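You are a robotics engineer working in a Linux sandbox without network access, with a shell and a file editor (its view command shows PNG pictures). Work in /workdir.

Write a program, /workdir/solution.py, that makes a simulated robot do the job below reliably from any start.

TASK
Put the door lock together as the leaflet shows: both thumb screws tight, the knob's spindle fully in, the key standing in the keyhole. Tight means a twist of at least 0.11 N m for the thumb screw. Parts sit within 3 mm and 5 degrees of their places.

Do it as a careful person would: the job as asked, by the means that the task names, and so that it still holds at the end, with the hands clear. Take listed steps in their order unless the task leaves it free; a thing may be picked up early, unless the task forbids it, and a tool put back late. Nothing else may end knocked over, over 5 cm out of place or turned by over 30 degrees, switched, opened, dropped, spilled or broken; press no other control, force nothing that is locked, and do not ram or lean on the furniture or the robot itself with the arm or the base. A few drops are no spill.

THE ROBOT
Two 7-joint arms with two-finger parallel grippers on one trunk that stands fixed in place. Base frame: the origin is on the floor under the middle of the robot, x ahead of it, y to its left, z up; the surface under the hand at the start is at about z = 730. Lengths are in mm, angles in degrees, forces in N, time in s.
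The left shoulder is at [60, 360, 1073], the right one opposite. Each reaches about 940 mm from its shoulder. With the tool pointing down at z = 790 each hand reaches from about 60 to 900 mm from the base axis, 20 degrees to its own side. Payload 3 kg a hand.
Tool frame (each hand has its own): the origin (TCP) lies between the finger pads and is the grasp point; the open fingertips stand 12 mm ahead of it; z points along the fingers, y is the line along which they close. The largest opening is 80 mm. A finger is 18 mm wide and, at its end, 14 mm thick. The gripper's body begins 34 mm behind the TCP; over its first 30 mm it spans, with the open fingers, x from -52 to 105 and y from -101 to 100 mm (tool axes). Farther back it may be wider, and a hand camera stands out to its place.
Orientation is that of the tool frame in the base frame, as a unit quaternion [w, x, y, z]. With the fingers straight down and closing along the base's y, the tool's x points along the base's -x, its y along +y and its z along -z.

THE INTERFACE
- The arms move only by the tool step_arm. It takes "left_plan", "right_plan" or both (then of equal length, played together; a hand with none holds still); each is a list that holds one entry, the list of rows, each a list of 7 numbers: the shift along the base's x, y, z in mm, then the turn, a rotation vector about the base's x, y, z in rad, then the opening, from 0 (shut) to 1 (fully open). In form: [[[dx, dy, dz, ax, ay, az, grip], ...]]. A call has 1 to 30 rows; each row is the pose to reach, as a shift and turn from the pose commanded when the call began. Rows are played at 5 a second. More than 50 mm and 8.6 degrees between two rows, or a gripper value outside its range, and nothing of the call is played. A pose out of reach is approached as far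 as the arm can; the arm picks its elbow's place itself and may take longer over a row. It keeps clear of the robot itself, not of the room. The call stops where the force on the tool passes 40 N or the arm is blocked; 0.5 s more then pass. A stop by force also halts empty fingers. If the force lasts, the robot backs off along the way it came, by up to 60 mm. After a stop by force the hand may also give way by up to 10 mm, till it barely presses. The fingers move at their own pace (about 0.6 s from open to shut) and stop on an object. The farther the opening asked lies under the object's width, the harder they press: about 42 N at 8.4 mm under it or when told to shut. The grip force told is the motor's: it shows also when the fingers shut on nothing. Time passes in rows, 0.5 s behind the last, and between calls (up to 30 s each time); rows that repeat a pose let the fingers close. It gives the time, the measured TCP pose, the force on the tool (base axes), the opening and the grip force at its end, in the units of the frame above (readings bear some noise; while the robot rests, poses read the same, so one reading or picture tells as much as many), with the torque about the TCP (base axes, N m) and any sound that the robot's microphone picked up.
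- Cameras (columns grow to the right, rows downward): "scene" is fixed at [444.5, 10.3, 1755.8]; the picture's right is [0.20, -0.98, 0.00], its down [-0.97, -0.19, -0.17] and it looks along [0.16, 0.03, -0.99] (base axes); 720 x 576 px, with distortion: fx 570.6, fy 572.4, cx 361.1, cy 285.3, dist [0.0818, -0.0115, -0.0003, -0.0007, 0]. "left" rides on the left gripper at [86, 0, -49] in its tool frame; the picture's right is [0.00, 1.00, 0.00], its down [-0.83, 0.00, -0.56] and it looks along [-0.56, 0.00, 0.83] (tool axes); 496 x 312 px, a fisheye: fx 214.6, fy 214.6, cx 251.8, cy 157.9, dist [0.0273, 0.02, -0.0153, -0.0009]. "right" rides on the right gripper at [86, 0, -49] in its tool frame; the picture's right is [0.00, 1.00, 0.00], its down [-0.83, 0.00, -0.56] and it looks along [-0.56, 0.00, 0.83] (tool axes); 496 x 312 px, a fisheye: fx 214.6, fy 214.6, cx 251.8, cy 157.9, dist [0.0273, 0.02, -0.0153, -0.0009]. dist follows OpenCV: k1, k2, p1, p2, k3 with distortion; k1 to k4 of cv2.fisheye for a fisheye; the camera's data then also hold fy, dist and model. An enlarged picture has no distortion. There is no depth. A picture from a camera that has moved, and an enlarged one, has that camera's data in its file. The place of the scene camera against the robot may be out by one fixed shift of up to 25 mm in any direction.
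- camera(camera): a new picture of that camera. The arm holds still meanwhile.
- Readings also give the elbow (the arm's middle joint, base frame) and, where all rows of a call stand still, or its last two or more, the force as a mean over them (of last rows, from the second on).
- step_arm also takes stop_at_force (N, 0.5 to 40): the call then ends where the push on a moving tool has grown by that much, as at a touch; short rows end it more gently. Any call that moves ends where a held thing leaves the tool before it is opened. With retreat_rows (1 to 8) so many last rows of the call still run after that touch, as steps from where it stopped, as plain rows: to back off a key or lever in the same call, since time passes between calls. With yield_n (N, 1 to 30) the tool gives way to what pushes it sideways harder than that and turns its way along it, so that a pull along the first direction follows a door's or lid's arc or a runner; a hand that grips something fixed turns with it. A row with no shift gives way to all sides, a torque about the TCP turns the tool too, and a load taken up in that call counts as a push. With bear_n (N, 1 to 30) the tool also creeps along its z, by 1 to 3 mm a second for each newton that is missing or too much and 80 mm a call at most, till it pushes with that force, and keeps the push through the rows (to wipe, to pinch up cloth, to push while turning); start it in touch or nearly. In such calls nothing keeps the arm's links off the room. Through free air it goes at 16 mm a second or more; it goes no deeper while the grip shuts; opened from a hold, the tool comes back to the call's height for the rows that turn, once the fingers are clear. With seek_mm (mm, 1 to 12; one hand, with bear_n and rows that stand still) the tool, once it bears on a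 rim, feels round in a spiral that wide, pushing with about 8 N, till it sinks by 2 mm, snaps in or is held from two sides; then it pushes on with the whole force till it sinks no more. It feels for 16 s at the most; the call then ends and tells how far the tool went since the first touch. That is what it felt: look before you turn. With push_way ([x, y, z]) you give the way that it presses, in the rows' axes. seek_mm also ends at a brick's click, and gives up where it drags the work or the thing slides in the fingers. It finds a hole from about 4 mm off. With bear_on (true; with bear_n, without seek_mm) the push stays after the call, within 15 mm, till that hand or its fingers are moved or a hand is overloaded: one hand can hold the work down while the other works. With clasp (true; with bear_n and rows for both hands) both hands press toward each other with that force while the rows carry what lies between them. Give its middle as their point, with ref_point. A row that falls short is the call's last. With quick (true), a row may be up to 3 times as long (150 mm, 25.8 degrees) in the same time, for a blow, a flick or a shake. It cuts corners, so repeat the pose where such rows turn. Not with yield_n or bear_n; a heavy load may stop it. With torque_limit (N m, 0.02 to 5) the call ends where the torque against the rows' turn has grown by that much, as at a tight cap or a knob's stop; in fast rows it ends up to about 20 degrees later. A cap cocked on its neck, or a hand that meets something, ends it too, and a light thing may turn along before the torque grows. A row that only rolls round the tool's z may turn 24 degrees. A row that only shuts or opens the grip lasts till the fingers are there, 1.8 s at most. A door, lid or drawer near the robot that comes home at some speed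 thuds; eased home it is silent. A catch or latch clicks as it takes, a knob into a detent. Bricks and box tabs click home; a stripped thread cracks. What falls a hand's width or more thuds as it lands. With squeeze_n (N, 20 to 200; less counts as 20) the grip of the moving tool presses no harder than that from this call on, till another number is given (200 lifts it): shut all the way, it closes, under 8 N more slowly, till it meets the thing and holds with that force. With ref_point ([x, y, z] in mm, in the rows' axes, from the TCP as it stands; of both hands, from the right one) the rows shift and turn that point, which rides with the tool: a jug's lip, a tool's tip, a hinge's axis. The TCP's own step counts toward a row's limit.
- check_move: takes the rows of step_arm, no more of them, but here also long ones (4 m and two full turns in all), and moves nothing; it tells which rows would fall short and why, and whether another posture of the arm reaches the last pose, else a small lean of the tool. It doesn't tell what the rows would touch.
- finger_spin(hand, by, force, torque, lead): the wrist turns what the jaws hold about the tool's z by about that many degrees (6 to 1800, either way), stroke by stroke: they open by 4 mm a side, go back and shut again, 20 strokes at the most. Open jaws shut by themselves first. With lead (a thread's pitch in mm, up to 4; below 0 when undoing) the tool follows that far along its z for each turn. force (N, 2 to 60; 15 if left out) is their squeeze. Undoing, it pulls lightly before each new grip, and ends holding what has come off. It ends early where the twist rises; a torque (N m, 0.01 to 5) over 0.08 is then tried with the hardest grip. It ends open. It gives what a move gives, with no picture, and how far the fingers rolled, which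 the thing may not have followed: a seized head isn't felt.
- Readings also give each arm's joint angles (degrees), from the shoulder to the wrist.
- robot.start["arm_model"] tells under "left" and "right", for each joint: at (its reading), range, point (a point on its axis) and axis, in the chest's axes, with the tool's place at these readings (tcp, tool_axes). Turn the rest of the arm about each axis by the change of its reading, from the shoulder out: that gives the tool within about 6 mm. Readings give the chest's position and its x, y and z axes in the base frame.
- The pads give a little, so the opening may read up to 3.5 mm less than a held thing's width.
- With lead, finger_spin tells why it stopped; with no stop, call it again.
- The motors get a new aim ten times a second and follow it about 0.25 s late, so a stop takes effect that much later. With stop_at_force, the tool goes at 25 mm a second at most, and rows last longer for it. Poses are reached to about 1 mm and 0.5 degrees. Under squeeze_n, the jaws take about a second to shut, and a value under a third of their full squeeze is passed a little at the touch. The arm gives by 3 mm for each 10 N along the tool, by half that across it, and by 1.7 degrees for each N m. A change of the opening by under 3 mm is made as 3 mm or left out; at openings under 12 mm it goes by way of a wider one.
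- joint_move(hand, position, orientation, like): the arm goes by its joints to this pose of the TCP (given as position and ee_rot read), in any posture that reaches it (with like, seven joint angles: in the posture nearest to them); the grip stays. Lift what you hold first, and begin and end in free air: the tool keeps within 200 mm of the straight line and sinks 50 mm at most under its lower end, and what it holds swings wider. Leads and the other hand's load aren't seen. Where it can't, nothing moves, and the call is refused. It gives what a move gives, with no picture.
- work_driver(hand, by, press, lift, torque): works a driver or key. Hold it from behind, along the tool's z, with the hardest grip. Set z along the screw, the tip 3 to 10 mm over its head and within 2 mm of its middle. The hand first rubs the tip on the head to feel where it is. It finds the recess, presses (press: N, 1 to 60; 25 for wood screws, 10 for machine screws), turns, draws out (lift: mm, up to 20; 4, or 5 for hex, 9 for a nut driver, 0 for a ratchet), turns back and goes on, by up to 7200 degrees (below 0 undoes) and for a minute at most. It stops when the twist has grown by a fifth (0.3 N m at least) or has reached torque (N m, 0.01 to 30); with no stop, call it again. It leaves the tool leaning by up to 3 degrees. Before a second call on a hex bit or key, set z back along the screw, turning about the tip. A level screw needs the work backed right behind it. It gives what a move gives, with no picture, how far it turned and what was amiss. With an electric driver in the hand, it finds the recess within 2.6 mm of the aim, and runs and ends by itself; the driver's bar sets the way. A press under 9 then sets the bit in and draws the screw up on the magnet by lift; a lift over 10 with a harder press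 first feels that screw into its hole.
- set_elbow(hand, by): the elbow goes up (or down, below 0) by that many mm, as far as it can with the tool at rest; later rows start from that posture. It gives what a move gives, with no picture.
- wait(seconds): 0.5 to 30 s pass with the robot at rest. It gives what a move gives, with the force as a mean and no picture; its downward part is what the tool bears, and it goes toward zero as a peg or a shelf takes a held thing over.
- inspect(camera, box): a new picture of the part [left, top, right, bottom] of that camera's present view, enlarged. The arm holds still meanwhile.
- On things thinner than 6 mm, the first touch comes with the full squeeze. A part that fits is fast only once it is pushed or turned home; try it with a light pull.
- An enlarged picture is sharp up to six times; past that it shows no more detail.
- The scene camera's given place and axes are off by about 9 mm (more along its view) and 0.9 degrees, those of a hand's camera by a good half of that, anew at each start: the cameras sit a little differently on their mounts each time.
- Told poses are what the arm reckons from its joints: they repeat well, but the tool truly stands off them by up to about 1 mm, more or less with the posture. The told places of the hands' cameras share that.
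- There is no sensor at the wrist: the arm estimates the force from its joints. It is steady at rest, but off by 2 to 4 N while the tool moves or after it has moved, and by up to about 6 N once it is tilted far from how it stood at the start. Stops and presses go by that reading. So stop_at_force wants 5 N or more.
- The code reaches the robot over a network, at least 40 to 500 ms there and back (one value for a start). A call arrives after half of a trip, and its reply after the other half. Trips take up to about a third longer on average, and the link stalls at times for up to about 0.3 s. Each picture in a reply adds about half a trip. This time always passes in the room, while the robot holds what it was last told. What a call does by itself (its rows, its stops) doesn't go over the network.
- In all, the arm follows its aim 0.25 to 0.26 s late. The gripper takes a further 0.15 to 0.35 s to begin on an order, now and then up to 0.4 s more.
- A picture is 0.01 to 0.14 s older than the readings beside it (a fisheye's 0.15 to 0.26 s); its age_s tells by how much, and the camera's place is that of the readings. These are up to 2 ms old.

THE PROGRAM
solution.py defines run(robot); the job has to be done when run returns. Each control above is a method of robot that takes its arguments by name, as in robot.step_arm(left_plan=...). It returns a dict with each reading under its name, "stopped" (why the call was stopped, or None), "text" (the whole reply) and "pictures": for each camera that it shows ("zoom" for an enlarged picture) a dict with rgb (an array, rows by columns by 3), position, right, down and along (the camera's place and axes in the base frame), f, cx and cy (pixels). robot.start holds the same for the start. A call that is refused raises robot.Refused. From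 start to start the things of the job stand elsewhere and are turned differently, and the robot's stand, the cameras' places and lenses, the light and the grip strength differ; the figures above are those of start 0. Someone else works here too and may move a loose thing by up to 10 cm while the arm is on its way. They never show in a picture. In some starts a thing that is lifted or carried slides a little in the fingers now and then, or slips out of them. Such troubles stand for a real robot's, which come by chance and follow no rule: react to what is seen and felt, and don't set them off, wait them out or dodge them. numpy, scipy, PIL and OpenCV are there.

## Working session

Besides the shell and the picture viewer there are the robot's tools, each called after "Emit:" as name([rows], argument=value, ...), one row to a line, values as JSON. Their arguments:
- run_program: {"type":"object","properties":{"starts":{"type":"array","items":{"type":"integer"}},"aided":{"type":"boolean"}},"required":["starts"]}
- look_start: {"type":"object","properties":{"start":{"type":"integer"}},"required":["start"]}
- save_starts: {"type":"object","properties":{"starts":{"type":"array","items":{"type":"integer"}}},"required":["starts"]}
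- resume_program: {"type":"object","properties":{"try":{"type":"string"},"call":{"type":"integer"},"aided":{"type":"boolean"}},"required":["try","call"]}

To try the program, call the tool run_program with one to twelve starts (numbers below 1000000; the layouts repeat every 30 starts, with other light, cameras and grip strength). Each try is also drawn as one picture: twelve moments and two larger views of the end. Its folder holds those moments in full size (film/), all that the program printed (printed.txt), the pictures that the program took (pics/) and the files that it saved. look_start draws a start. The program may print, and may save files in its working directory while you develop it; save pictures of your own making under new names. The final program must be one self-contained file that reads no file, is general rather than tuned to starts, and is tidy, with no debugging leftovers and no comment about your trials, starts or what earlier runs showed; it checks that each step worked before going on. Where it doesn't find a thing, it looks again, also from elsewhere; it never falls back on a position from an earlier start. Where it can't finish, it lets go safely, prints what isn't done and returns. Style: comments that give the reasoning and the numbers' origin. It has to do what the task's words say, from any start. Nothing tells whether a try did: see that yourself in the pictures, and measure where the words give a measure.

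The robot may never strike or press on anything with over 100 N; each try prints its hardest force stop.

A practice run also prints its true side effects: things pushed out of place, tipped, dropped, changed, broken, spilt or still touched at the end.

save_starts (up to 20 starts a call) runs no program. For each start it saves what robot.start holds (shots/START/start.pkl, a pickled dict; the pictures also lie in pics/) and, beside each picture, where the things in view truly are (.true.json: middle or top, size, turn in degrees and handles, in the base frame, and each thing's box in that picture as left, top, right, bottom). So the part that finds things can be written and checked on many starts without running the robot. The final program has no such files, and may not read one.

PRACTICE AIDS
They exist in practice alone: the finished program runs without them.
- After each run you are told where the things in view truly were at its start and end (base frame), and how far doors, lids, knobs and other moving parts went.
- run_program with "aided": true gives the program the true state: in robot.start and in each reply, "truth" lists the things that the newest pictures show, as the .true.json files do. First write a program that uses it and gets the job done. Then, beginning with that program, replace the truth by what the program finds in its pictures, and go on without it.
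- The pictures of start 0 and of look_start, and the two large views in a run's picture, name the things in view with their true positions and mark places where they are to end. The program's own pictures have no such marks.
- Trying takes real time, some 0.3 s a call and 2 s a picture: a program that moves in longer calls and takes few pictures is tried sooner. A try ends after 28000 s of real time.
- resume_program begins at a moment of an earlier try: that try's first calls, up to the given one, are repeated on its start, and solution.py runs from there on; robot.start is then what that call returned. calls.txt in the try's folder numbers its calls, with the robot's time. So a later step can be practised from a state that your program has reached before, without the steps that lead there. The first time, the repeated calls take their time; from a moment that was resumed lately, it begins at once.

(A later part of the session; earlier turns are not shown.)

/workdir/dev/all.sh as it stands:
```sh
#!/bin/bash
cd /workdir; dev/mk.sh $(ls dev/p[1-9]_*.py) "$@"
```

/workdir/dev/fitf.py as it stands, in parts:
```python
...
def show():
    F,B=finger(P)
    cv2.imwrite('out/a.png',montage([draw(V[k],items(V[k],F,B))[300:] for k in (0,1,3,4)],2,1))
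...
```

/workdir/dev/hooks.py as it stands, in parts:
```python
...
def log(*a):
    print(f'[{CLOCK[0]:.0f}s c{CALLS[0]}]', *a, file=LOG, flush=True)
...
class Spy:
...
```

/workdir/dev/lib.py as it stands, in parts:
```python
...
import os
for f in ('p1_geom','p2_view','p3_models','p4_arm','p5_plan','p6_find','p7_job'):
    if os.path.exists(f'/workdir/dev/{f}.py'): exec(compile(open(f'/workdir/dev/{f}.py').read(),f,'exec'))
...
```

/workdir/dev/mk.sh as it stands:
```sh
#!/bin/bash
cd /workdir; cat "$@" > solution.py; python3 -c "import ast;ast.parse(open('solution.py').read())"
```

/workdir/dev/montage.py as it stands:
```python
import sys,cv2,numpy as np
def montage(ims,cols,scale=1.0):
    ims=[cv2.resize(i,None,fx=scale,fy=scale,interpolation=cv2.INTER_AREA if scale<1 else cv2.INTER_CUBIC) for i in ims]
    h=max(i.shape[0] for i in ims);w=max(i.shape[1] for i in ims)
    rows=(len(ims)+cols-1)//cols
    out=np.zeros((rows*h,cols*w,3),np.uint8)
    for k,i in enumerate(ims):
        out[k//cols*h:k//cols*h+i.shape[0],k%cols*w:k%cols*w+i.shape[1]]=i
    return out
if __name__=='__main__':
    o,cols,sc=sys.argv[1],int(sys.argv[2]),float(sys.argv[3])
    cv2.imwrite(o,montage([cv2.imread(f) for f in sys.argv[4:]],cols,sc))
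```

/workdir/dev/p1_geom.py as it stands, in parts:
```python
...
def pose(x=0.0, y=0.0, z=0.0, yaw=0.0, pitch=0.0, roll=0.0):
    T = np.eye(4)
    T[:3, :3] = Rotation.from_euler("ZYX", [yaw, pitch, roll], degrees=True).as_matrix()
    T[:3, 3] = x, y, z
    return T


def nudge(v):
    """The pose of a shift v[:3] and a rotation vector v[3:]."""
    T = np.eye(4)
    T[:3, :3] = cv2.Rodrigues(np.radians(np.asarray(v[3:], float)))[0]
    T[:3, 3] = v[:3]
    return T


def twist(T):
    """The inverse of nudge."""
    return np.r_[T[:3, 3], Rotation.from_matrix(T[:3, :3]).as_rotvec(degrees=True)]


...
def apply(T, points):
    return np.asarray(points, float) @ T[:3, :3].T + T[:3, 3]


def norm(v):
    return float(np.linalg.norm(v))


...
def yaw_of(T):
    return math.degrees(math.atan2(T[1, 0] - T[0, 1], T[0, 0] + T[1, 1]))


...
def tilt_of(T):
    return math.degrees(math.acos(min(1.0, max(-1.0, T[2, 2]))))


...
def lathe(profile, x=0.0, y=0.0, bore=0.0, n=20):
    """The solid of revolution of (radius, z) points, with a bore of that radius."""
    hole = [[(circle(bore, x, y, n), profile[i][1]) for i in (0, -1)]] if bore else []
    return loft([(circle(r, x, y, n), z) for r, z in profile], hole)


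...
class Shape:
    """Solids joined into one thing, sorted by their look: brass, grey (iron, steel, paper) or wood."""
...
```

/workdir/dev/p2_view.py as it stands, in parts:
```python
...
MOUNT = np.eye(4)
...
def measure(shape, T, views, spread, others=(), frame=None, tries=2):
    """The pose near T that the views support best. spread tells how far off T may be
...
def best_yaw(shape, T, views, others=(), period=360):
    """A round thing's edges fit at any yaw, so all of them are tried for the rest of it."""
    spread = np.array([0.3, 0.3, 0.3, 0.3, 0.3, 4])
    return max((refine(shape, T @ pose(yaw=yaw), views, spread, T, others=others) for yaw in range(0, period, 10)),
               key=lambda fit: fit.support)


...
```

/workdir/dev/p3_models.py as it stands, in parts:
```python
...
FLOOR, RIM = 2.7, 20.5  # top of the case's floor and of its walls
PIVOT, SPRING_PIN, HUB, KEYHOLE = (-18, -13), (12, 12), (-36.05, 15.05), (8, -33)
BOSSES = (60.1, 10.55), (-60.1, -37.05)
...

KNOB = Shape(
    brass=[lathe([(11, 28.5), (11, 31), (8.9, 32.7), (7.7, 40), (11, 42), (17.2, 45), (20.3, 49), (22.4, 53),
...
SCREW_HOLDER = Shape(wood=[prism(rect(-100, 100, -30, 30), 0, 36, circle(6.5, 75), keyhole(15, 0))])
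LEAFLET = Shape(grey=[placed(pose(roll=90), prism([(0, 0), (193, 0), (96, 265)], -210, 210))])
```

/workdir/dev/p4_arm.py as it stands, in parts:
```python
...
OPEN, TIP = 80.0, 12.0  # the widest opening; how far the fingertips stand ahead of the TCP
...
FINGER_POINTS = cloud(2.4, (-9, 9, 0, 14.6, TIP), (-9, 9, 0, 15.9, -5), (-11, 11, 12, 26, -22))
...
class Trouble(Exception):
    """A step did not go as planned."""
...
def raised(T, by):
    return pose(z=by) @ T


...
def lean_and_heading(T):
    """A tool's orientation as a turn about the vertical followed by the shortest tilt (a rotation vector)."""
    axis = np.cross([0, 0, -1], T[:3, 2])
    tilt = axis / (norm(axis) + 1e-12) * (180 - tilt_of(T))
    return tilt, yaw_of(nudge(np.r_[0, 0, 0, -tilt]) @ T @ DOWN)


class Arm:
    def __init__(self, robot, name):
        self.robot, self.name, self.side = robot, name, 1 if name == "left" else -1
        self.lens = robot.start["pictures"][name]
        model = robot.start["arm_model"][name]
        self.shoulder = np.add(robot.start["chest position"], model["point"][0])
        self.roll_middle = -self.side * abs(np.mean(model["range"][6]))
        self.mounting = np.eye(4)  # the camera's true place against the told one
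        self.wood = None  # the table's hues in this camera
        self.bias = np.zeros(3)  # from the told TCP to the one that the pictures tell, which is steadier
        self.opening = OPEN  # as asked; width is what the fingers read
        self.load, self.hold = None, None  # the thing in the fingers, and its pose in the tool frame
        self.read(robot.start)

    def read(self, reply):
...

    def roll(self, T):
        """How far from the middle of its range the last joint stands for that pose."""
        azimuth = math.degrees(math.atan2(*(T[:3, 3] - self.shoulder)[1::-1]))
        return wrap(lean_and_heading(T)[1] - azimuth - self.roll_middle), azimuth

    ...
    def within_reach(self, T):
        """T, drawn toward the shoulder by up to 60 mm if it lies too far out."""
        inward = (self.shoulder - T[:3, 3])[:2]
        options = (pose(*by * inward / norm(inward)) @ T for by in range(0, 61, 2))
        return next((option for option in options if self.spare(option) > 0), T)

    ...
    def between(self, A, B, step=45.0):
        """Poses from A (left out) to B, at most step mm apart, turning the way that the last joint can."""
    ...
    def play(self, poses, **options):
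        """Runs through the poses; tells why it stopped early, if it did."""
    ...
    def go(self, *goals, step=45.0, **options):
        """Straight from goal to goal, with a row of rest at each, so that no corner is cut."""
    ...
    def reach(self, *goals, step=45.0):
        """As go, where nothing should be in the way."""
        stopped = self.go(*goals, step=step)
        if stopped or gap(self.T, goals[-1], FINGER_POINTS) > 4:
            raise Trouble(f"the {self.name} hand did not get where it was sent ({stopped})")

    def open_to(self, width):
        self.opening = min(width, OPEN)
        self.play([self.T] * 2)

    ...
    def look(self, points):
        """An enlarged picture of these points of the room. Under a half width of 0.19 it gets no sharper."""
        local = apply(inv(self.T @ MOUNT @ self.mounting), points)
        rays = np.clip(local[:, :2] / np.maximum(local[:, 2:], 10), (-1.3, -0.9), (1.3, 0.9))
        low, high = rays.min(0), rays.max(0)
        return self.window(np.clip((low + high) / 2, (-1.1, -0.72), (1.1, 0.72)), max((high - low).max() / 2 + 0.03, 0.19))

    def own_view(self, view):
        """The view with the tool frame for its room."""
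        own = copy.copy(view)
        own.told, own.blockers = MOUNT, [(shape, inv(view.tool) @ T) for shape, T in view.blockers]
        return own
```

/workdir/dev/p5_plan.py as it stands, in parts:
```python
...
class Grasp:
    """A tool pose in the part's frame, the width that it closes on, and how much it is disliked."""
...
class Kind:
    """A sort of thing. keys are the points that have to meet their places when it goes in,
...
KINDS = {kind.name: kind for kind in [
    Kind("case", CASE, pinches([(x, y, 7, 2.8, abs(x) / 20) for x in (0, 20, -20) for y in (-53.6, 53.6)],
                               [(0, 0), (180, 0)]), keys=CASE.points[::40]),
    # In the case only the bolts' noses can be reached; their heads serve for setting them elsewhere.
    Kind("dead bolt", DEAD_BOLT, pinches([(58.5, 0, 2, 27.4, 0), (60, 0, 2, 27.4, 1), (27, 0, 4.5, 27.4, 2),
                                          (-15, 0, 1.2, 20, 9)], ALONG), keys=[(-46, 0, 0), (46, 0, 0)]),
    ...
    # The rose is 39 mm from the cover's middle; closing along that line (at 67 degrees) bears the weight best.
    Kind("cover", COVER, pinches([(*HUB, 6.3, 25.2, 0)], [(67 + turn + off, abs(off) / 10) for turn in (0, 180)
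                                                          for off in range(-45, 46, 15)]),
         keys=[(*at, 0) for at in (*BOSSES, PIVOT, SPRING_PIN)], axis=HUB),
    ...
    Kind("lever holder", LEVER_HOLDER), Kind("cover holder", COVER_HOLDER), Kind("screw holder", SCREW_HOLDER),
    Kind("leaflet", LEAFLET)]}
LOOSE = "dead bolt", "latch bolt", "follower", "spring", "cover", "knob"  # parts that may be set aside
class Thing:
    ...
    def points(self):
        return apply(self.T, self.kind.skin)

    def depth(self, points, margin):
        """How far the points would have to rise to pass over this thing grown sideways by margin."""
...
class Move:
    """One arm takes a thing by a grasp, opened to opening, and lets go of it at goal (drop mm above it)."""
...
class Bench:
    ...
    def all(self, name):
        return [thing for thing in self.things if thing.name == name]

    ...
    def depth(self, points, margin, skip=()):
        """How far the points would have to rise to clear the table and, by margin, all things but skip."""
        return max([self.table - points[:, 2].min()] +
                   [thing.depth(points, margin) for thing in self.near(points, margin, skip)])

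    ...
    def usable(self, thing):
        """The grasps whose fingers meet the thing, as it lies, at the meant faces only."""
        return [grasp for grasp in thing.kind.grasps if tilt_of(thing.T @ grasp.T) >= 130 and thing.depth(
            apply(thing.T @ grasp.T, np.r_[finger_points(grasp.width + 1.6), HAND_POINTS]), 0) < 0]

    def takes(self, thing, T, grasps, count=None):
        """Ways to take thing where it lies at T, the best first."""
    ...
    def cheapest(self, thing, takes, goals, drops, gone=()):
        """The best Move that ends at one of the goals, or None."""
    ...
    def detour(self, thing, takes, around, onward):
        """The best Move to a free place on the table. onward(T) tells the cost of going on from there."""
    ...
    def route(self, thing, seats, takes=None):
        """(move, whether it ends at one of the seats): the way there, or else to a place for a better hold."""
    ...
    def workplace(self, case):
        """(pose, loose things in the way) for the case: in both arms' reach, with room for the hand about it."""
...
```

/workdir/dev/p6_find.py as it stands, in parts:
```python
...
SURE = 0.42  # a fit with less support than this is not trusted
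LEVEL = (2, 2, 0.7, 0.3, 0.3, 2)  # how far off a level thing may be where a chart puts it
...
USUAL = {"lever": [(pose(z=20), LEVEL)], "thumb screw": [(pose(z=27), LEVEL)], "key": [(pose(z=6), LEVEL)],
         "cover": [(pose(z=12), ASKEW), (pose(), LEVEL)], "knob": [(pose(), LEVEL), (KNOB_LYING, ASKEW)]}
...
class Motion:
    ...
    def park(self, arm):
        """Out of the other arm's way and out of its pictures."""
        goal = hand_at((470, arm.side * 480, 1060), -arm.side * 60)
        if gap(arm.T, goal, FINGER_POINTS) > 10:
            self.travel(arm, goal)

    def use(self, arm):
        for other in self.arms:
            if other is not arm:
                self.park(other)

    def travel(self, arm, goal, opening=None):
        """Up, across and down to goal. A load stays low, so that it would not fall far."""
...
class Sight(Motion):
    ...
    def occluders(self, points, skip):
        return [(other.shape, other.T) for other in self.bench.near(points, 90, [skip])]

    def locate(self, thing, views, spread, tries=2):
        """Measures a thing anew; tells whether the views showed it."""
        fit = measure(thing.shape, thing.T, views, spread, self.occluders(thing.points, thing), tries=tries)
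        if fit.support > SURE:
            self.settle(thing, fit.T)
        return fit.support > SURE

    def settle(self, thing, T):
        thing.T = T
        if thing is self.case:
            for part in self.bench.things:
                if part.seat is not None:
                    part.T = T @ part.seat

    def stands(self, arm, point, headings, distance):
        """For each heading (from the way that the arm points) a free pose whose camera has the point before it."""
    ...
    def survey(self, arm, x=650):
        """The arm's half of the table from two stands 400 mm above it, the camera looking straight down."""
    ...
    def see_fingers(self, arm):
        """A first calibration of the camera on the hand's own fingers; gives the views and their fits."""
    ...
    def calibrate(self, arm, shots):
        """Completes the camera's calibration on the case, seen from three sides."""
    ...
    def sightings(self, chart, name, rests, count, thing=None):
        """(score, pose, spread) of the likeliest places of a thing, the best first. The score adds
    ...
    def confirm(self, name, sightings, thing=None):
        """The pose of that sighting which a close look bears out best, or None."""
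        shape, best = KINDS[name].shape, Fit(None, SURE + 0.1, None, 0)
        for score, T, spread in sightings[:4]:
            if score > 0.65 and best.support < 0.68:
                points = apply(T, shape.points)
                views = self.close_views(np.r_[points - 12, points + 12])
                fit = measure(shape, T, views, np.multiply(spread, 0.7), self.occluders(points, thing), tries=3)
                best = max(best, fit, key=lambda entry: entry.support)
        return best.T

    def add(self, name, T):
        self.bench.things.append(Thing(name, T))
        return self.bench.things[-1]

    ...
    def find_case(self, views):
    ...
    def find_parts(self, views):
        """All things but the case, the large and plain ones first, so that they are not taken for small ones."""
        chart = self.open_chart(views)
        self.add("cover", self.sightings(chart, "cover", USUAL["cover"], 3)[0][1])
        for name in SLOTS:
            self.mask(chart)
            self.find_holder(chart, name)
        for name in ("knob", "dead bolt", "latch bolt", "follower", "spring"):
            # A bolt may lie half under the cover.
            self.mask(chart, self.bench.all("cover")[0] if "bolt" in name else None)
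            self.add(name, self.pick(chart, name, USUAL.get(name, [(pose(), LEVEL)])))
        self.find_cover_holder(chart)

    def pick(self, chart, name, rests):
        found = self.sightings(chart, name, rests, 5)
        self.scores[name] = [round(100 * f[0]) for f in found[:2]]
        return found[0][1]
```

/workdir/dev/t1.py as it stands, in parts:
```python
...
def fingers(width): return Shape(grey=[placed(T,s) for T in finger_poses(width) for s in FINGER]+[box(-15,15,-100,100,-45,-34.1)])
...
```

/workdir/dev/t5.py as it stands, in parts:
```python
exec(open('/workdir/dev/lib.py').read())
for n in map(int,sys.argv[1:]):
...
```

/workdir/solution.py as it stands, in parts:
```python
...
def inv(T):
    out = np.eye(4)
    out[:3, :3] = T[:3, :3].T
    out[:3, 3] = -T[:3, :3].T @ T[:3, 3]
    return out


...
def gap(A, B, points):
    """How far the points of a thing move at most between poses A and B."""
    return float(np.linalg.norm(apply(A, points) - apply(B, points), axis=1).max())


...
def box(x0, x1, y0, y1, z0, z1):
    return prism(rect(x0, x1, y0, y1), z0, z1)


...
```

```bash
cd /workdir && cat > dev/p7_hands.py <<'E'
# ----------------------------------------------------------------------------
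# Handling.
# ----------------------------------------------------------------------------


class Hands(Sight):
    """Takes things, puts them down and puts them into the lock."""

    def check_hold(self, arm):
        """Measures how the load lies in the fingers. It can only slide and turn between the pads."""
        thing = arm.load
        if not arm.holds():
            raise Trouble(f"the {thing.name} has left the fingers")
        own, frame = [arm.own_view(arm.look(np.r_[thing.points - 4, thing.points + 4]))], pose(z=6)
        near, far = (0.5, 0.4, 0.5, 0.6, 1.2, 1.2), (3, 0.7, 3, 1.5, 7, 4)
        fit = measure(thing.shape, arm.hold, own, near, frame=frame, tries=1)
        slid = measure(thing.shape, arm.hold, own, far, frame=frame, tries=3)
        if gap(slid.T, fit.T, thing.kind.skin) > 1:
            slid = measure(thing.shape, slid.T, own, near, frame=frame, tries=1)
            fit = slid if slid.support > fit.support + 0.04 else fit
        if fit.support < SURE:
            raise Trouble(f"the {thing.name} does not show in the fingers")
        if thing.name == "knob":
            fit.T = best_yaw(SPINDLE, fit.T, own, [(KNOB, fit.T)], 90).T
        arm.hold, thing.T = fit.T, arm.T @ fit.T

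    def check_lock(self, view, spread):
        """Measures where the lock stands, if the load lets enough of it show."""
        lock = self.lock()
        fit = measure(lock.shape, lock.T, [view], spread, self.occluders(lock.points, lock))
        if fit.support > SURE:
            self.settle(lock, fit.T)
        elif fit.count > 150:
            raise Trouble("the lock is not where it was")

    def trim(self, arm, goal, keys):
        """The pose next to goal that puts keys (tool frame) best. The arm moves in whole
        millimetres and half degrees, so the choice is among those steps from where it stands."""
        turn = np.rint(2 * twist(goal @ inv(arm.T))[3:]) / 2
        options = []
        for yaw in (0, -0.5, 0.5):
            T = pose(*arm.T[:3, 3]) @ nudge(np.r_[0, 0, 0, turn + [0, 0, yaw]]) @ pose(*-arm.T[:3, 3]) @ arm.T
            T = pose(*np.rint((apply(goal, keys) - apply(T, keys)).mean(0))) @ T
            options.append((np.square(apply(goal, keys) - apply(T, keys))[:, :2].sum() + 0.04 * abs(yaw), T))
        return min(options, key=lambda option: option[0])[1]

    def reach_around(self, thing, move):
        """Looks at the thing from two heights on the way down, and brings the open fingers around it."""
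        arm, grasp, planned = move.arm, move.grasp, thing.T
        self.use(arm)
        low = max(28, thing.points[:, 2].max() + 8 + TIP - (thing.T @ grasp.T)[2, 3])
        tilt = 0.3 if tilt_of(thing.T) < 1.5 and thing.name != "cover" else 1.5
        views = []
        for height, spread in ((low + 85, (3, 3, 2.5 * tilt, tilt, tilt, 3)), (low, (1, 1, 1, tilt, tilt, 1.5))):
            self.travel(arm, arm.within_reach(raised(thing.T @ grasp.T, height)), min(OPEN, move.opening + 20))
            views.append(arm.look(np.r_[thing.points - 8, thing.points + 8]))
            if not self.locate(thing, views, spread, 3) or gap(thing.T, planned, thing.kind.skin) > 7:
                raise Trouble(f"the {thing.name} is not where it was")
        goal = self.trim(arm, thing.T @ grasp.T, np.array([(0, -10, 8), (0, 10, 8)]))
        arm.opening = move.opening
        arm.play(arm.between(arm.T, raised(goal, low)) + [raised(goal, low)] * 3)
        if arm.go(goal, step=5, stop_at_force=8) and arm.T[2, 3] > goal[2, 3] + 1.5:
            raise Trouble(f"the fingers met something on the way down to the {thing.name}")

    def take(self, thing, move):
        """Grips the thing, lifts it a little and sees how it lies in the fingers."""
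        arm, grasp = move.arm, move.grasp
        self.reach_around(thing, move)
        hold = inv(arm.T) @ thing.T
        arm.open_to(0)
        if not -4.5 < arm.width - grasp.width < 1.5 or arm.width < 0.2:
            raise Trouble(f"the fingers closed to {arm.width:.1f} mm, not on the {thing.name}")
        # Closing has centred it between the pads, and a round thing also in their grooves.
        x, y, _ = apply(hold @ grasp.T, [0, 0, 6])
        arm.grab(thing, pose(-x if thing.kind.axis and not grasp.leans else 0, -y) @ hold)
        thing.seat = None
        arm.reach(raised(arm.T, 14), step=4)
        arm.reach(raised(arm.T, max(0, self.bench.depth(thing.points, 2, [thing]) + 8)), step=6)
        self.check_hold(arm)

    def let_go(self, arm, width, side=1.5):
        thing, arm.load = arm.load, None
        arm.open_to(width + 2 * side)
        arm.reach(raised(arm.T, max(30, thing.points[:, 2].max() + 8 + TIP - arm.T[2, 3])), step=8)

    def set_down(self, move):
        """Puts the load on the table at the move's goal."""
        arm, thing = move.arm, move.arm.load
        self.travel(arm, raised(move.goal, 25) @ inv(arm.hold))
        self.check_hold(arm)
        goal = raised(move.goal, move.drop) @ inv(arm.hold)
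        arm.reach(raised(goal, 22))
        if arm.go(goal, step=3, stop_at_force=7) and arm.holds() and arm.T[2, 3] > goal[2, 3] + 3.5:
            self.add("something", pose(*apply(move.goal, thing.shape.middle)[:2], self.bench.table))
            raise Trouble(f"something lies where the {thing.name} was to go")
        self.settle(thing, move.goal)
        self.let_go(arm, move.grasp.width, 3)

    def insert(self, move, seat):
        """Lowers the load into its seat (a pose in the case's frame), still holding it. Where it
        lands on something, it is lifted, measured anew and tried again, then a little to each side."""
        arm, thing = move.arm, move.arm.load

        def tool(height, aside=(0, 0)):
            return raised(self.case.T @ pose(*aside) @ seat, height) @ inv(arm.hold)

        def check(spread):
            self.check_hold(arm)
            self.check_lock(arm.look(self.case.points), spread)

        clear = max(0, self.bench.depth(apply(self.case.T @ seat, thing.kind.skin), 4, [thing])) + 4
        self.travel(arm, arm.within_reach(tool(clear + 40)))
        check((2, 2, 1, 0.15, 0.15, 1))
        for aside in ((0, 0), (0, 0), (0.8, 0), (-0.8, 0), (0, 0.8), (0, -0.8)):
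            arm.reach(tool(clear), step=15)
            check((0.4, 0.4, 0.4, 0.1, 0.1, 0.3))
            held = Grasp(inv(arm.hold), move.grasp.width)
            if gap(held.T, move.grasp.T, FINGER_POINTS) > 1.5:
                release = self.bench.release(arm, thing, held, self.case.T @ seat, thing.kind.drops)
                if not release:
                    raise Trouble(f"the {thing.name} has slid too far in the fingers")
                move.drop = release[1]
            goal = self.trim(arm, tool(move.drop, aside), apply(arm.hold, thing.kind.keys))
            arm.go(raised(goal, round(arm.T[2, 3] - goal[2, 3])))
            stopped = arm.go(goal, step=2, stop_at_force=6)
            check((0.6, 0.6, 0.4, 0.1, 0.1, 0.5))
            over = apply(inv(self.case.T) @ thing.T, thing.kind.keys) - apply(seat, thing.kind.keys)
            log('insert', stopped, over.round(2).tolist(), arm.force)
            if over[:, 2].max() < move.drop + 1.3:
                return
            arm.reach(raised(arm.T, max(0, clear - over[:, 2].min())), step=4)
        raise Trouble(f"the {thing.name} does not go in")


E
cat > dev/p8_job.py <<'E'
# ----------------------------------------------------------------------------
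# The job.
# ----------------------------------------------------------------------------

# The leaflet's steps: each part with its seat in the case's frame.
STEPS = [("dead bolt", pose(27.7, -13, FLOOR)), *(("lever", pose(*PIVOT, FLOOR + 2.85 * k)) for k in (1, 2, 3)),
         ("latch bolt", pose(52.3, 34.1, FLOOR)), ("follower", pose(*HUB, FLOOR)), ("spring", pose(*SPRING_PIN, FLOOR)),
         ("cover", pose(z=RIM)), *(("thumb screw", pose(*at, 17)) for at in BOSSES),
         ("knob", pose(*HUB, 5.8)), ("key", pose(*KEYHOLE, FLOOR))]


class Stuck(Exception):
    """The job cannot go on."""


class Job(Hands):
    def get_bearings(self):
        """Calibrates both cameras and finds everything."""
        for arm in self.arms:
            self.park(arm)
        shots, views = {}, []
        for arm in self.arms:
            self.use(arm)
            shots[arm] = self.see_fingers(arm)
            views += self.survey(arm)
        self.case = self.add("case", self.find_case(views)[0])
        heights = []
        for arm in self.arms[::-1]:
            ok = self.calibrate(arm, shots[arm])
            heights.append(self.case.T[2, 3])
            log('calibrated', arm.name, ok, twist(arm.mounting), self.case.T[:3, 3], yaw_of(self.case.T))
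        self.bench.table = float(np.mean(heights))
        self.find_parts(views)

    def set_aside(self, thing):
        move = self.bench.detour(thing, self.bench.takes(thing, thing.T, self.bench.usable(thing)), thing.middle, lambda T: 0)
        if not move:
            raise Stuck(f"there is no place to set the {thing.name} aside")
        self.take(thing, move)
        self.set_down(move)

    def make_room(self):
        """Brings the case where both hands reach all of it, and takes the cover off any part that it lies on."""
        bench, case = self.bench, self.case
        cover = bench.all("cover")[0]
        place, blocking = bench.workplace(case)
        log('workplace', None if place is None else (place[:2, 3], yaw_of(place)), [b.name for b in blocking])
        if place is None:
            raise Stuck("there is no place to work at")
        if any(cover.depth(thing.points, 0) > 0 for thing in bench.things if thing.name in LOOSE and thing is not cover):
            blocking = [cover] + [thing for thing in blocking if thing is not cover]
        ghost = self.add("workplace", place)
        for thing in blocking:
            self.set_aside(thing)
        bench.things.remove(ghost)
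        if place is not case.T:
            move = bench.cheapest(case, bench.takes(case, case.T, case.kind.grasps)[:10], [place], [0])
            self.take(case, move)
            self.set_down(move)
            self.check_lock(move.arm.look(case.points), (2, 2, 1, 0.15, 0.15, 1))

    def is_seated(self, arm, thing, seat):
        """Looks whether a part that was let go sits well within the 3 mm and 5 degrees that are allowed."""
        thing.T, thing.seat = self.case.T @ seat, None
        self.check_lock(arm.look(self.case.points), (0.6, 0.6, 0.5, 0.1, 0.1, 0.5))
        thing.T = self.case.T @ seat
        if not self.locate(thing, [arm.look(thing.points)], (1, 1, 1, 1, 1, 2)):
            raise Trouble(f"the {thing.name} does not show in its seat")
        off = twist(inv(self.case.T @ seat) @ thing.T)
        log('seated', off)
        if norm(off[:3]) < 2 and norm(off[3:]) < 3.5:
            thing.seat = inv(self.case.T) @ thing.T
        return thing.seat is not None

    def tighten(self, arm):
        for _ in range(4):
            arm.read(self.robot.finger_spin(hand=arm.name, by=1800, lead=0.8, torque=0.14))
            log(arm.reply["text"].split("\nt:")[0], arm.T[:3, 3], arm.width)
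            if "twist" in arm.reply["text"]:
                break

    def install(self, name, seat):
        bench = self.bench
        seats = [seat @ pose(yaw=turn) for turn in KINDS[name].turns]
        for _ in range(3):
            goals = [self.case.T @ T for T in seats]
            routes = [(*bench.route(thing, goals), thing) for thing in bench.all(name) if thing.seat is None]
            routes = [route for route in routes if route[0]]
            if not routes:
                raise Stuck(f"no hand can bring the {name} to its place")
            move, final, thing = min(routes, key=lambda route: route[0].cost + 5 * (not route[1]))
            arm = move.arm
            log('==', name, arm.name, final, 'cost', round(move.cost, 1), 'grasp', move.grasp.T[:3, 3], lean_and_heading(move.grasp.T), move.opening, move.drop)
            self.take(thing, move)
            log('width', arm.width)
            if not final:
                self.set_down(move)
                continue
            if name == "knob":
                move = bench.cheapest(thing, [Move(0, arm, Grasp(inv(arm.hold), move.grasp.width), 0)], goals, [0])
            seat = inv(self.case.T) @ move.goal
            self.insert(move, seat)
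            if name == "thumb screw":
                arm.load = None
                self.tighten(arm)
                arm.load = thing
                seat = pose(z=-3.5) @ seat
            self.let_go(arm, move.grasp.width)
            if self.is_seated(arm, thing, seat) or name in ("thumb screw", "key", "knob"):
                thing.seat = inv(self.case.T) @ thing.T
                return
        raise Stuck(f"the {name} does not sit right")

    def run(self):
        self.get_bearings()
        self.make_room()
        for name, seat in STEPS:
            self.install(name, seat)
        for arm in self.arms:
            self.park(arm)


def run(robot):
    job = Job(Spy(robot))
    try:
        job.run()
    except (Trouble, Stuck) as trouble:
        log('TROUBLE', trouble); print(trouble)
E
python3 - <<'E'
p='/workdir/dev/p4_arm.py'; s=open(p).read()
s=s.replace('''    def roll(self, T):''','''    def grab(self, thing, hold):
        self.load, self.hold, self.gripped = thing, hold, self.width

    def holds(self):
        """Empty fingers go on to shut."""
        return self.load is not None and self.width > max(0.15, self.gripped - 6)

    def roll(self, T):''')
s=s.replace('''in the tool frame
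        self.read(robot.start)''','''in the tool frame
        self.gripped = 0.0  # the width at which they took it
        self.read(robot.start)''')
open(p,'w').write(s)
p='/workdir/dev/p6_find.py'; s=open(p).read()
s=s.replace('''    def settle(self, thing, T):
        thing.T = T
        if thing is self.case:
            for part in self.bench.things:
                if part.seat is not None:
                    part.T = T @ part.seat
''','''    def lock(self):
        """What shows of the lock: the case, till the cover is on."""
        return next((cover for cover in self.bench.all("cover") if cover.seat is not None), self.case)

    def settle(self, thing, T):
        """Notes a thing's pose. What has been put together moves as one."""
        thing.T = T
        if thing is self.lock():
            self.case.T = T if thing is self.case else T @ inv(thing.seat)
            for part in self.bench.things:
                if part.seat is not None:
                    part.T = self.case.T @ part.seat
''')
a=s.index('    def pick(self')
s=s[:a]
s=s.replace('''self.add(name, self.pick(chart, name, USUAL.get(name, [(pose(), LEVEL)])))''','''T = self.confirm(name, self.sightings(chart, name, USUAL.get(name, [(pose(), LEVEL)]), 5))
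            if T is not None:
                self.add(name, T)''')
s=s.replace('''                fit = measure(shape, T, views, np.multiply(spread, 0.7), self.occluders(points, thing), tries=3)
''','''                others = self.occluders(points, thing)
                fit = measure(shape, T, views, np.multiply(spread, 0.7), others, tries=3)
                if name in ("follower", "spring"):
                    fit = best_yaw(shape, fit.T, views, others)
''')
open(p,'w').write(s)
p='/workdir/dev/p3_models.py'; s=open(p).read()
s=s.replace('''KNOB = Shape(''','''SPINDLE = Shape(grey=[box(-4, 4, -4, 4, 0, 28.4)])
KNOB = Shape(''')
s=s.replace('''LEAFLET = Shape''','''WORKPLACE = Shape(grey=[box(-105, 130, -85, 90, 0, 45)])  # kept free for the case, and for the hand about it
SOMETHING = Shape(grey=[lathe([(45, 0), (45, 25)])])  # felt, but not seen
LEAFLET = Shape''')
open(p,'w').write(s)
p='/workdir/dev/p5_plan.py'; s=open(p).read()
s=s.replace('''    Kind("leaflet", LEAFLET)]}''','''    Kind("leaflet", LEAFLET), Kind("workplace", WORKPLACE), Kind("something", SOMETHING)]}''')
s=s.replace('''[(67 + turn + off, abs(off) / 10) for turn in (0, 180)
                                                          for off in range(-45, 46, 15)]''','''[(67 + turn + off, abs(off) / 10 + extra) for turn, extra in ((0, 0), (180, 2))
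                                                          for off in range(-45, 46, 15)]''')
open(p,'w').write(s)
E
python3 - <<'E'
exec(open('/workdir/dev/lib.py').read().replace("'p7_job'","'p7_hands','p8_job'"))
for g in KINDS['cover'].grasps[:3]: print(lean_and_heading(g.T), apply(g.T,MOUNT[:3,3]), g.T[:3,1])
E
sed -i "s/'p7_job'/'p7_hands','p8_job'/" dev/lib.py
```

```text
(array([ 0., -0.,  0.]), 66.99999999999999) [-69.65 -64.11  67.  ] [-0.92  0.39  0.  ]
(array([ 0., -0.,  0.]), 52.0) [-89.   -52.72  67.  ] [-0.79  0.62  0.  ]
(array([ 0., -0.,  0.]), 82.0) [-48.02 -70.11  67.  ] [-0.99  0.14  0.  ]
```

```bash
cd /workdir && sed -i 's/for turn, extra in ((0, 0), (180, 2))/for turn, extra in ((180, 0), (0, 1))/' dev/p5_plan.py && dev/all.sh dev/hooks.py && python3 -c "import ast;ast.parse(open('solution.py').read())" && wc -l solution.py
```

```text
1700 solution.py
```

Emit:
run_program(starts=[0])

```text
start 0: the program ran to its end; ended at 444 s after 317 calls; force stops 0; side effects: rim cover is still touched; picture: runs/017_start0/film.png
truly, at the start (base frame, mm): lock case middle [726.0, 135.0, 742.0], turned -68.0 degrees; dead bolt middle [623.0, 333.0, 737.0], turned -72.0 degrees; latch bolt middle [714.0, 416.0, 737.0], turned 72.0 degrees; square-holed follower middle [616.0, 204.0, 739.0], turned 152.0 degrees; latch spring middle [756.0, -12.0, 737.0], turned 150.0 degrees; lock lever middle [829.0, 402.0, 751.0], turned -4.0 degrees; lock lever middle [825.0, 347.0, 751.0], turned -4.0 degrees; lock lever middle [822.0, 293.0, 751.0], turned -4.0 degrees; lock cover middle [792.0, -136.0, 755.0], turned 177.0 degrees; door knob middle [570.0, -193.0, 767.0], turned -126.0 degrees; iron key middle [649.0, -187.0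, 774.0], turned -90.0 degrees; thumb screw middle [648.0, -97.0, 767.0], turned -90.0 degrees; thumb screw middle [648.0, -142.0, 767.0], turned -90.0 degrees; screw holder middle [649.0, -172.0, 748.0], turned -90.0 degrees; cover holder middle [775.0, -149.0, 739.0], turned -78.0 degrees; lever holder middle [829.0, 347.0, 740.0], turned -94.0 degrees
truly, at the end (base frame, mm): lock case middle [646.0, 89.0, 742.0], turned -60.0 degrees; dead bolt middle [647.0, 57.0, 740.0], turned -59.0 degrees; latch bolt middle [682.0, 92.0, 740.0], turned -60.0 degrees; square-holed follower middle [646.0, 131.0, 742.0], turned -60.0 degrees; latch spring middle [671.0, 81.0, 740.0], turned -59.0 degrees; lock lever middle [639.0, 76.0, 743.0], turned -60.0 degrees; lock lever middle [639.0, 75.0, 740.0], turned -59.0 degrees; lock lever middle [639.0, 75.0, 737.0], turned -59.0 degrees; lock cover middle [645.0, 90.0, 763.0], turned -61.0 degrees; door knob middle [570.0, -193.0, 767.0], turned -126.0 degrees; iron key middle [649.0, -187.0, 774.0], turned -90.0 degrees; thumb screw middle [648.0, -97.0, 767.0], turned -90.0 degrees; thumb screw middle [648.0, -142.0, 767.0], turned -90.0 degrees; lever holder middle [829.0, 347.0, 740.0], turned -94.0 degrees; screw holder middle [649.0, -172.0, 748.0], turned -90.0 degrees; cover holder middle [775.0, -149.0, 739.0], turned -78.0 degrees
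the cover does not go in
```

```bash
cd /workdir && grep -v '  fit' runs/017_start0/log.txt | cut -c1-220; grep -A30 '== cover' runs/017_start0/log.txt | cut -c1-150
```

```text
[71s c46] calibrated right True [ 1.61 -2.69  1.81  0.19 -0.24  0.05] [725.73 134.91 729.58] -67.77544008495377
[92s c54] calibrated left True [ 4.07 -4.55 -2.77 -0.18  0.02 -0.16] [726.52 135.3  730.12] -67.921689480564
[138s c75] workplace (array([648.,  90.]), -59.99999999999999) []
[166s c92] == dead bolt left True cost 2.5 grasp [60.  0. 14.] (array([ 0., -0.,  0.]), 0.0) 36.4 0
[179s c101] width 27.7
[189s c109]   ! step_arm {'stop_at_force': 6} t: 188.8 | left_position: [679.1, 7.2, 763.8] | left_ee_rot: [-0.001, 0.501, 0.865, -0.003] | left_contact_force: [-0.8, -0.1, 0.9] | left_torque: [-0.03, 0.06, 0.14] | left_
[189s c111] insert stopped in row 7 (left hand): the force on the tool changed by as much as was asked; the commanded pose now lies on the row's line, as far along as the tool got [[0.65, 0.0, 18.43], [0.65, -0.56, 17.92
[197s c119] insert None [[-0.43, -0.52, 0.65], [-0.43, 0.25, 0.83]] [ 0.7 -0.3  0.6]
[201s c123] seated [-0.87  0.03 -0.25 -0.02  0.07  0.43]
[201s c123] == lever left True cost 2.6 grasp [47.   0.  10.5] (array([ 0., -0.,  0.]), 0.0) 30.8 2.5
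[215s c132] width 20.7
[224s c141] insert None [[0.19, -0.22, 2.69], [0.19, -0.3, 2.87]] [-0.5 -0.7  3.3]
[228s c145] seated [ 0.2  -0.09  0.4  -0.   -0.02 -0.12]
[228s c145] == lever left True cost 7.7 grasp [47.   0.  12.9] (array([ 0., -0.,  0.]), 0.0) 30.8 0.5
[242s c154] width 20.7
[252s c161]   ! step_arm {'stop_at_force': 6} t: 252.5 | left_position: [650.1, 57.6, 752.4] | left_ee_rot: [0.005, 0.498, 0.867, 0.0] | left_contact_force: [-1.1, 0.8, 2.6] | left_torque: [-0.05, 0.04, -0.01] | left_gri
[252s c163] insert stopped in row 12 (left hand): the force on the tool changed by as much as was asked; the commanded pose now lies on the row's line, as far along as the tool got [[0.13, -0.19, 0.66], [0.13, -0.03, 0.7
[256s c167] seated [ 0.13 -0.1   0.4  -0.01 -0.18  0.25]
[256s c167] == lever left True cost 9.7 grasp [47.   0.  12.9] (array([ 0., -0.,  0.]), 0.0) 30.8 0.5
[270s c176] width 20.7
[280s c185] insert None [[0.11, 0.77, 1.3], [0.11, 0.55, 1.5]] [-1.3  0.6  3.6]
[284s c189] seated [ 0.21  0.75  0.39 -0.01 -0.22 -0.57]
[284s c189] == latch bolt left True cost 3.5 grasp [36.   0.  13.5] (array([ 0., -0.,  0.]), 0.0) 31.0 0
[298s c198] width 21.6
[312s c207] insert None [[-0.49, 0.43, 0.42], [-0.52, 0.0, 0.63]] [ 1.1 -0.4  2.1]
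[315s c211] seated [-0.12  0.2   0.28 -0.08 -0.35 -0.17]
[315s c211] == follower left True cost 2.0 grasp [-0.  -0.  24.3] (array([ 0., -0.,  0.]), 75.0) 26.8 0
[329s c220] width 15.8
[342s c230] insert None [[0.08, 0.34, 0.58], [0.09, 0.34, 0.57]] [0.3 1.2 4.1]
[346s c234] seated [ 0.    0.54  0.72 -0.08  0.1  -0.3 ]
[346s c234] == spring right True cost 6.3 grasp [ 0.   0.  21.5] (array([-0.,  0.,  0.]), -150.0) 20.5 4
[364s c244] width 11.3
[378s c254] insert None [[-0.04, -0.07, 4.67], [-0.04, -0.03, 4.64]] [ 0.1 -0.9  0.7]
[382s c258] seated [ 0.61  0.21 -0.55  0.18  0.09  0.44]
[382s c258] == cover right True cost 6.1 grasp [-36.05  15.05  18.3 ] (array([-0.,  0.,  0.]), -113.0) 34.2 0
[396s c267] width 24.5
[409s c275]   ! step_arm {'stop_at_force': 6} t: 408.9 | left_position: [468.6, 480.1, 1059.5] | left_ee_rot: [0.001, 0.499, 0.866, 0.002] | left_contact_force: [-0.9, 0.3, 1.0] | left_torque: [-0.08, -0.03, -0.07] | lef
[409s c277] insert stopped in row 7 (right hand): the force on the tool changed by as much as was asked; the commanded pose now lies on the row's line, as far along as the tool got [[-0.47, 0.66, 3.24], [-0.29, 0.23, 3.9
[416s c283]   ! step_arm {'stop_at_force': 6} t: 415.6 | left_position: [468.7, 480.1, 1059.5] | left_ee_rot: [0.0, 0.499, 0.866, 0.002] | left_contact_force: [-0.6, 0.2, 0.9] | left_torque: [-0.08, -0.02, -0.06] | left_
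[416s c285] insert stopped in row 6 (right hand): the force on the tool changed by as much as was asked; the commanded pose now lies on the row's line, as far along as the tool got [[0.53, -0.97, 1.83], [0.36, -0.47, 3.9
[421s c290]   ! step_arm {'stop_at_force': 6} t: 421.4 | left_position: [468.7, 480.1, 1059.5] | left_ee_rot: [0.001, 0.499, 0.866, 0.002] | left_contact_force: [-0.6, 0.3, 0.9] | left_torque: [-0.08, -0.02, -0.07] | lef
[421s c292] insert stopped in row 6 (right hand): the force on the tool changed by as much as was asked; the commanded pose now lies on the row's line, as far along as the tool got [[0.19, -0.66, 1.89], [0.05, -0.29, 3.1
[428s c298]   ! step_arm {'stop_at_force': 6} t: 428.1 | left_position: [468.7, 480.1, 1059.4] | left_ee_rot: [0.001, 0.499, 0.866, 0.002] | left_contact_force: [-0.6, 0.3, 0.9] | left_torque: [-0.08, -0.03, -0.08] | lef
[428s c300] insert stopped in row 6 (right hand): the force on the tool changed by as much as was asked; the commanded pose now lies on the row's line, as far along as the tool got [[-1.11, -1.86, 1.78], [-1.61, -0.45, 5
[435s c308] insert None [[0.04, -0.07, 2.98], [-0.17, 0.47, 2.84], [-0.06, 0.28, 2.82], [0.05, 0.14, 2.72]] [ 1.5 -1.4  0.2]
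[442s c316] insert None [[0.01, -0.59, 1.96], [0.19, -1.01, 1.0], [0.1, -0.86, 1.28], [0.01, -0.76, 1.44]] [2.3 0.6 0.7]
[444s c317] TROUBLE the cover does not go in
[382s c258] == cover right True cost 6.1 grasp [-36.05  15.05  18.3 ] (array([-0.,  0.,  0.]), -113.0) 34.2 0
[386s c260]   fit 282 cover  n1441 s0.71 d [-0.79 -0.2   0.22  0.5  -0.53 -0.2 ] sd [0.22 0.19 0.36 0.34 0.41 0.2 ]
[388s c262]   fit 283 cover  n2153 s0.64 d [0.01 0.02 0.08 0.25 0.2  0.21] sd [0.18 0.15 0.21 0.22 0.24 0.16]
[396s c267]   fit 284 cover hand n601 s0.58 d [-0.01  0.05  0.06 -0.02  0.31  0.03] sd [0.34 0.29 0.26 0.21 0.21 0.32]
[396s c267]   fit 285 cover hand n595 s0.62 d [-0.85  0.29  0.3   0.03  0.47  0.16] sd [0.56 0.4  0.4  0.3  0.23 0.41]
[396s c267]   fit 286 cover hand n596 s0.63 d [-0.03  0.09  0.05  0.04 -0.01  0.01] sd [0.34 0.3  0.27 0.2  0.22 0.3 ]
[396s c267] width 24.5
[403s c269]   fit 287 cover hand n599 s0.55 d [ 0.09  0.03  0.02  0.04 -0.15 -1.13] sd [0.34 0.31 0.27 0.22 0.25 0.33]
[403s c269]   fit 288 cover hand n603 s0.56 d [ 0.62 -0.08 -0.24 -0.01 -0.31 -0.75] sd [0.57 0.42 0.39 0.31 0.25 0.42]
[403s c270]   fit 289 case  n344 s0.69 d [-0.02  0.21  0.06 -0.01  0.01 -0.02] sd [0.19 0.17 0.35 0.14 0.14 0.14]
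[405s c272]   fit 290 cover hand n604 s0.59 d [-0.03  0.01 -0.11 -0.35 -0.04 -0.13] sd [0.34 0.31 0.26 0.2  0.22 0.31]
[405s c272]   fit 291 cover hand n601 s0.65 d [ 0.72 -0.2  -0.04 -0.21 -0.34  0.77] sd [0.54 0.38 0.39 0.28 0.24 0.38]
[405s c272]   fit 292 cover hand n605 s0.62 d [ 0.07 -0.05 -0.01 -0.07 -0.02 -0.21] sd [0.33 0.3  0.27 0.2  0.23 0.32]
[405s c273]   fit 293 case  n127 s0.63 d [ 0.14 -0.05 -0.02  0.   -0.01 -0.02] sd [0.2  0.3  0.3  0.1  0.1  0.16]
[409s c275]   ! step_arm {'stop_at_force': 6} t: 408.9 | left_position: [468.6, 480.1, 1059.5] | left_ee_rot: [0.001, 0.499, 0.866, 0.002] | left_cont
[409s c276]   fit 294 cover hand n606 s0.52 d [ 0.07 -0.08 -0.01 -0.09 -0.88 -0.08] sd [0.34 0.32 0.28 0.22 0.28 0.32]
[409s c276]   fit 295 cover hand n604 s0.59 d [ 0.22 -0.01 -0.23 -0.13 -1.25  0.27] sd [0.51 0.42 0.37 0.27 0.25 0.37]
[409s c277]   fit 296 case  n89 s0.70 d [ 0.28  0.01 -0.11 -0.   -0.    0.02] sd [0.28 0.4  0.33 0.1  0.1  0.19]
[409s c277] insert stopped in row 7 (right hand): the force on the tool changed by as much as was asked; the commanded pose now lies on the row's line
[412s c280]   fit 297 cover hand n602 s0.58 d [-0.02 -0.04  0.01 -0.1  -0.66  0.07] sd [0.33 0.3  0.26 0.2  0.22 0.3 ]
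[412s c280]   fit 298 cover hand n600 s0.59 d [-0.21  0.01 -0.03 -0.07 -0.48  0.3 ] sd [0.5  0.41 0.35 0.27 0.24 0.36]
[412s c281]   fit 299 case  n125 s0.73 d [-0.   -0.05  0.02  0.   -0.02 -0.06] sd [0.21 0.3  0.31 0.1  0.1  0.15]
[416s c283]   ! step_arm {'stop_at_force': 6} t: 415.6 | left_position: [468.7, 480.1, 1059.5] | left_ee_rot: [0.0, 0.499, 0.866, 0.002] | left_contac
[416s c284]   fit 300 cover hand n601 s0.53 d [-0.1  -0.07 -0.07 -0.05 -0.59  1.01] sd [0.34 0.3  0.28 0.2  0.29 0.33]
[416s c284]   fit 301 cover hand n603 s0.59 d [-0.22  0.06  0.08 -0.01 -1.54  0.66] sd [0.49 0.4  0.36 0.27 0.25 0.35]
[416s c284]   fit 302 cover hand n603 s0.59 d [ 0.06 -0.02 -0.04 -0.01 -0.06 -0.15] sd [0.33 0.3  0.26 0.19 0.23 0.29]
[416s c285]   fit 303 case  n90 s0.73 d [ 0.02  0.02 -0.02  0.   -0.01 -0.06] sd [0.27 0.39 0.33 0.1  0.1  0.17]
[416s c285] insert stopped in row 6 (right hand): the force on the tool changed by as much as was asked; the commanded pose now lies on the row's line
[419s c288]   fit 304 cover hand n604 s0.57 d [ 0.04 -0.05  0.08  0.02 -0.15 -0.02] sd [0.33 0.3  0.26 0.2  0.23 0.29]
[419s c288]   fit 305 cover hand n614 s0.61 d [ 1.69 -0.25 -0.35  0.32 -0.43  1.26] sd [0.47 0.39 0.36 0.27 0.24 0.38]
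[419s c288]   fit 306 cover hand n614 s0.59 d [ 0.02 -0.02 -0.01 -0.06 -0.04 -0.25] sd [0.32 0.29 0.26 0.2  0.23 0.31]
```

```bash
cd /workdir && python3 dev/montage.py out/a.png 3 0.6 runs/017_start0/fits/{283,287,290,293,294,303}.jpg
```

```text
(no output)
```

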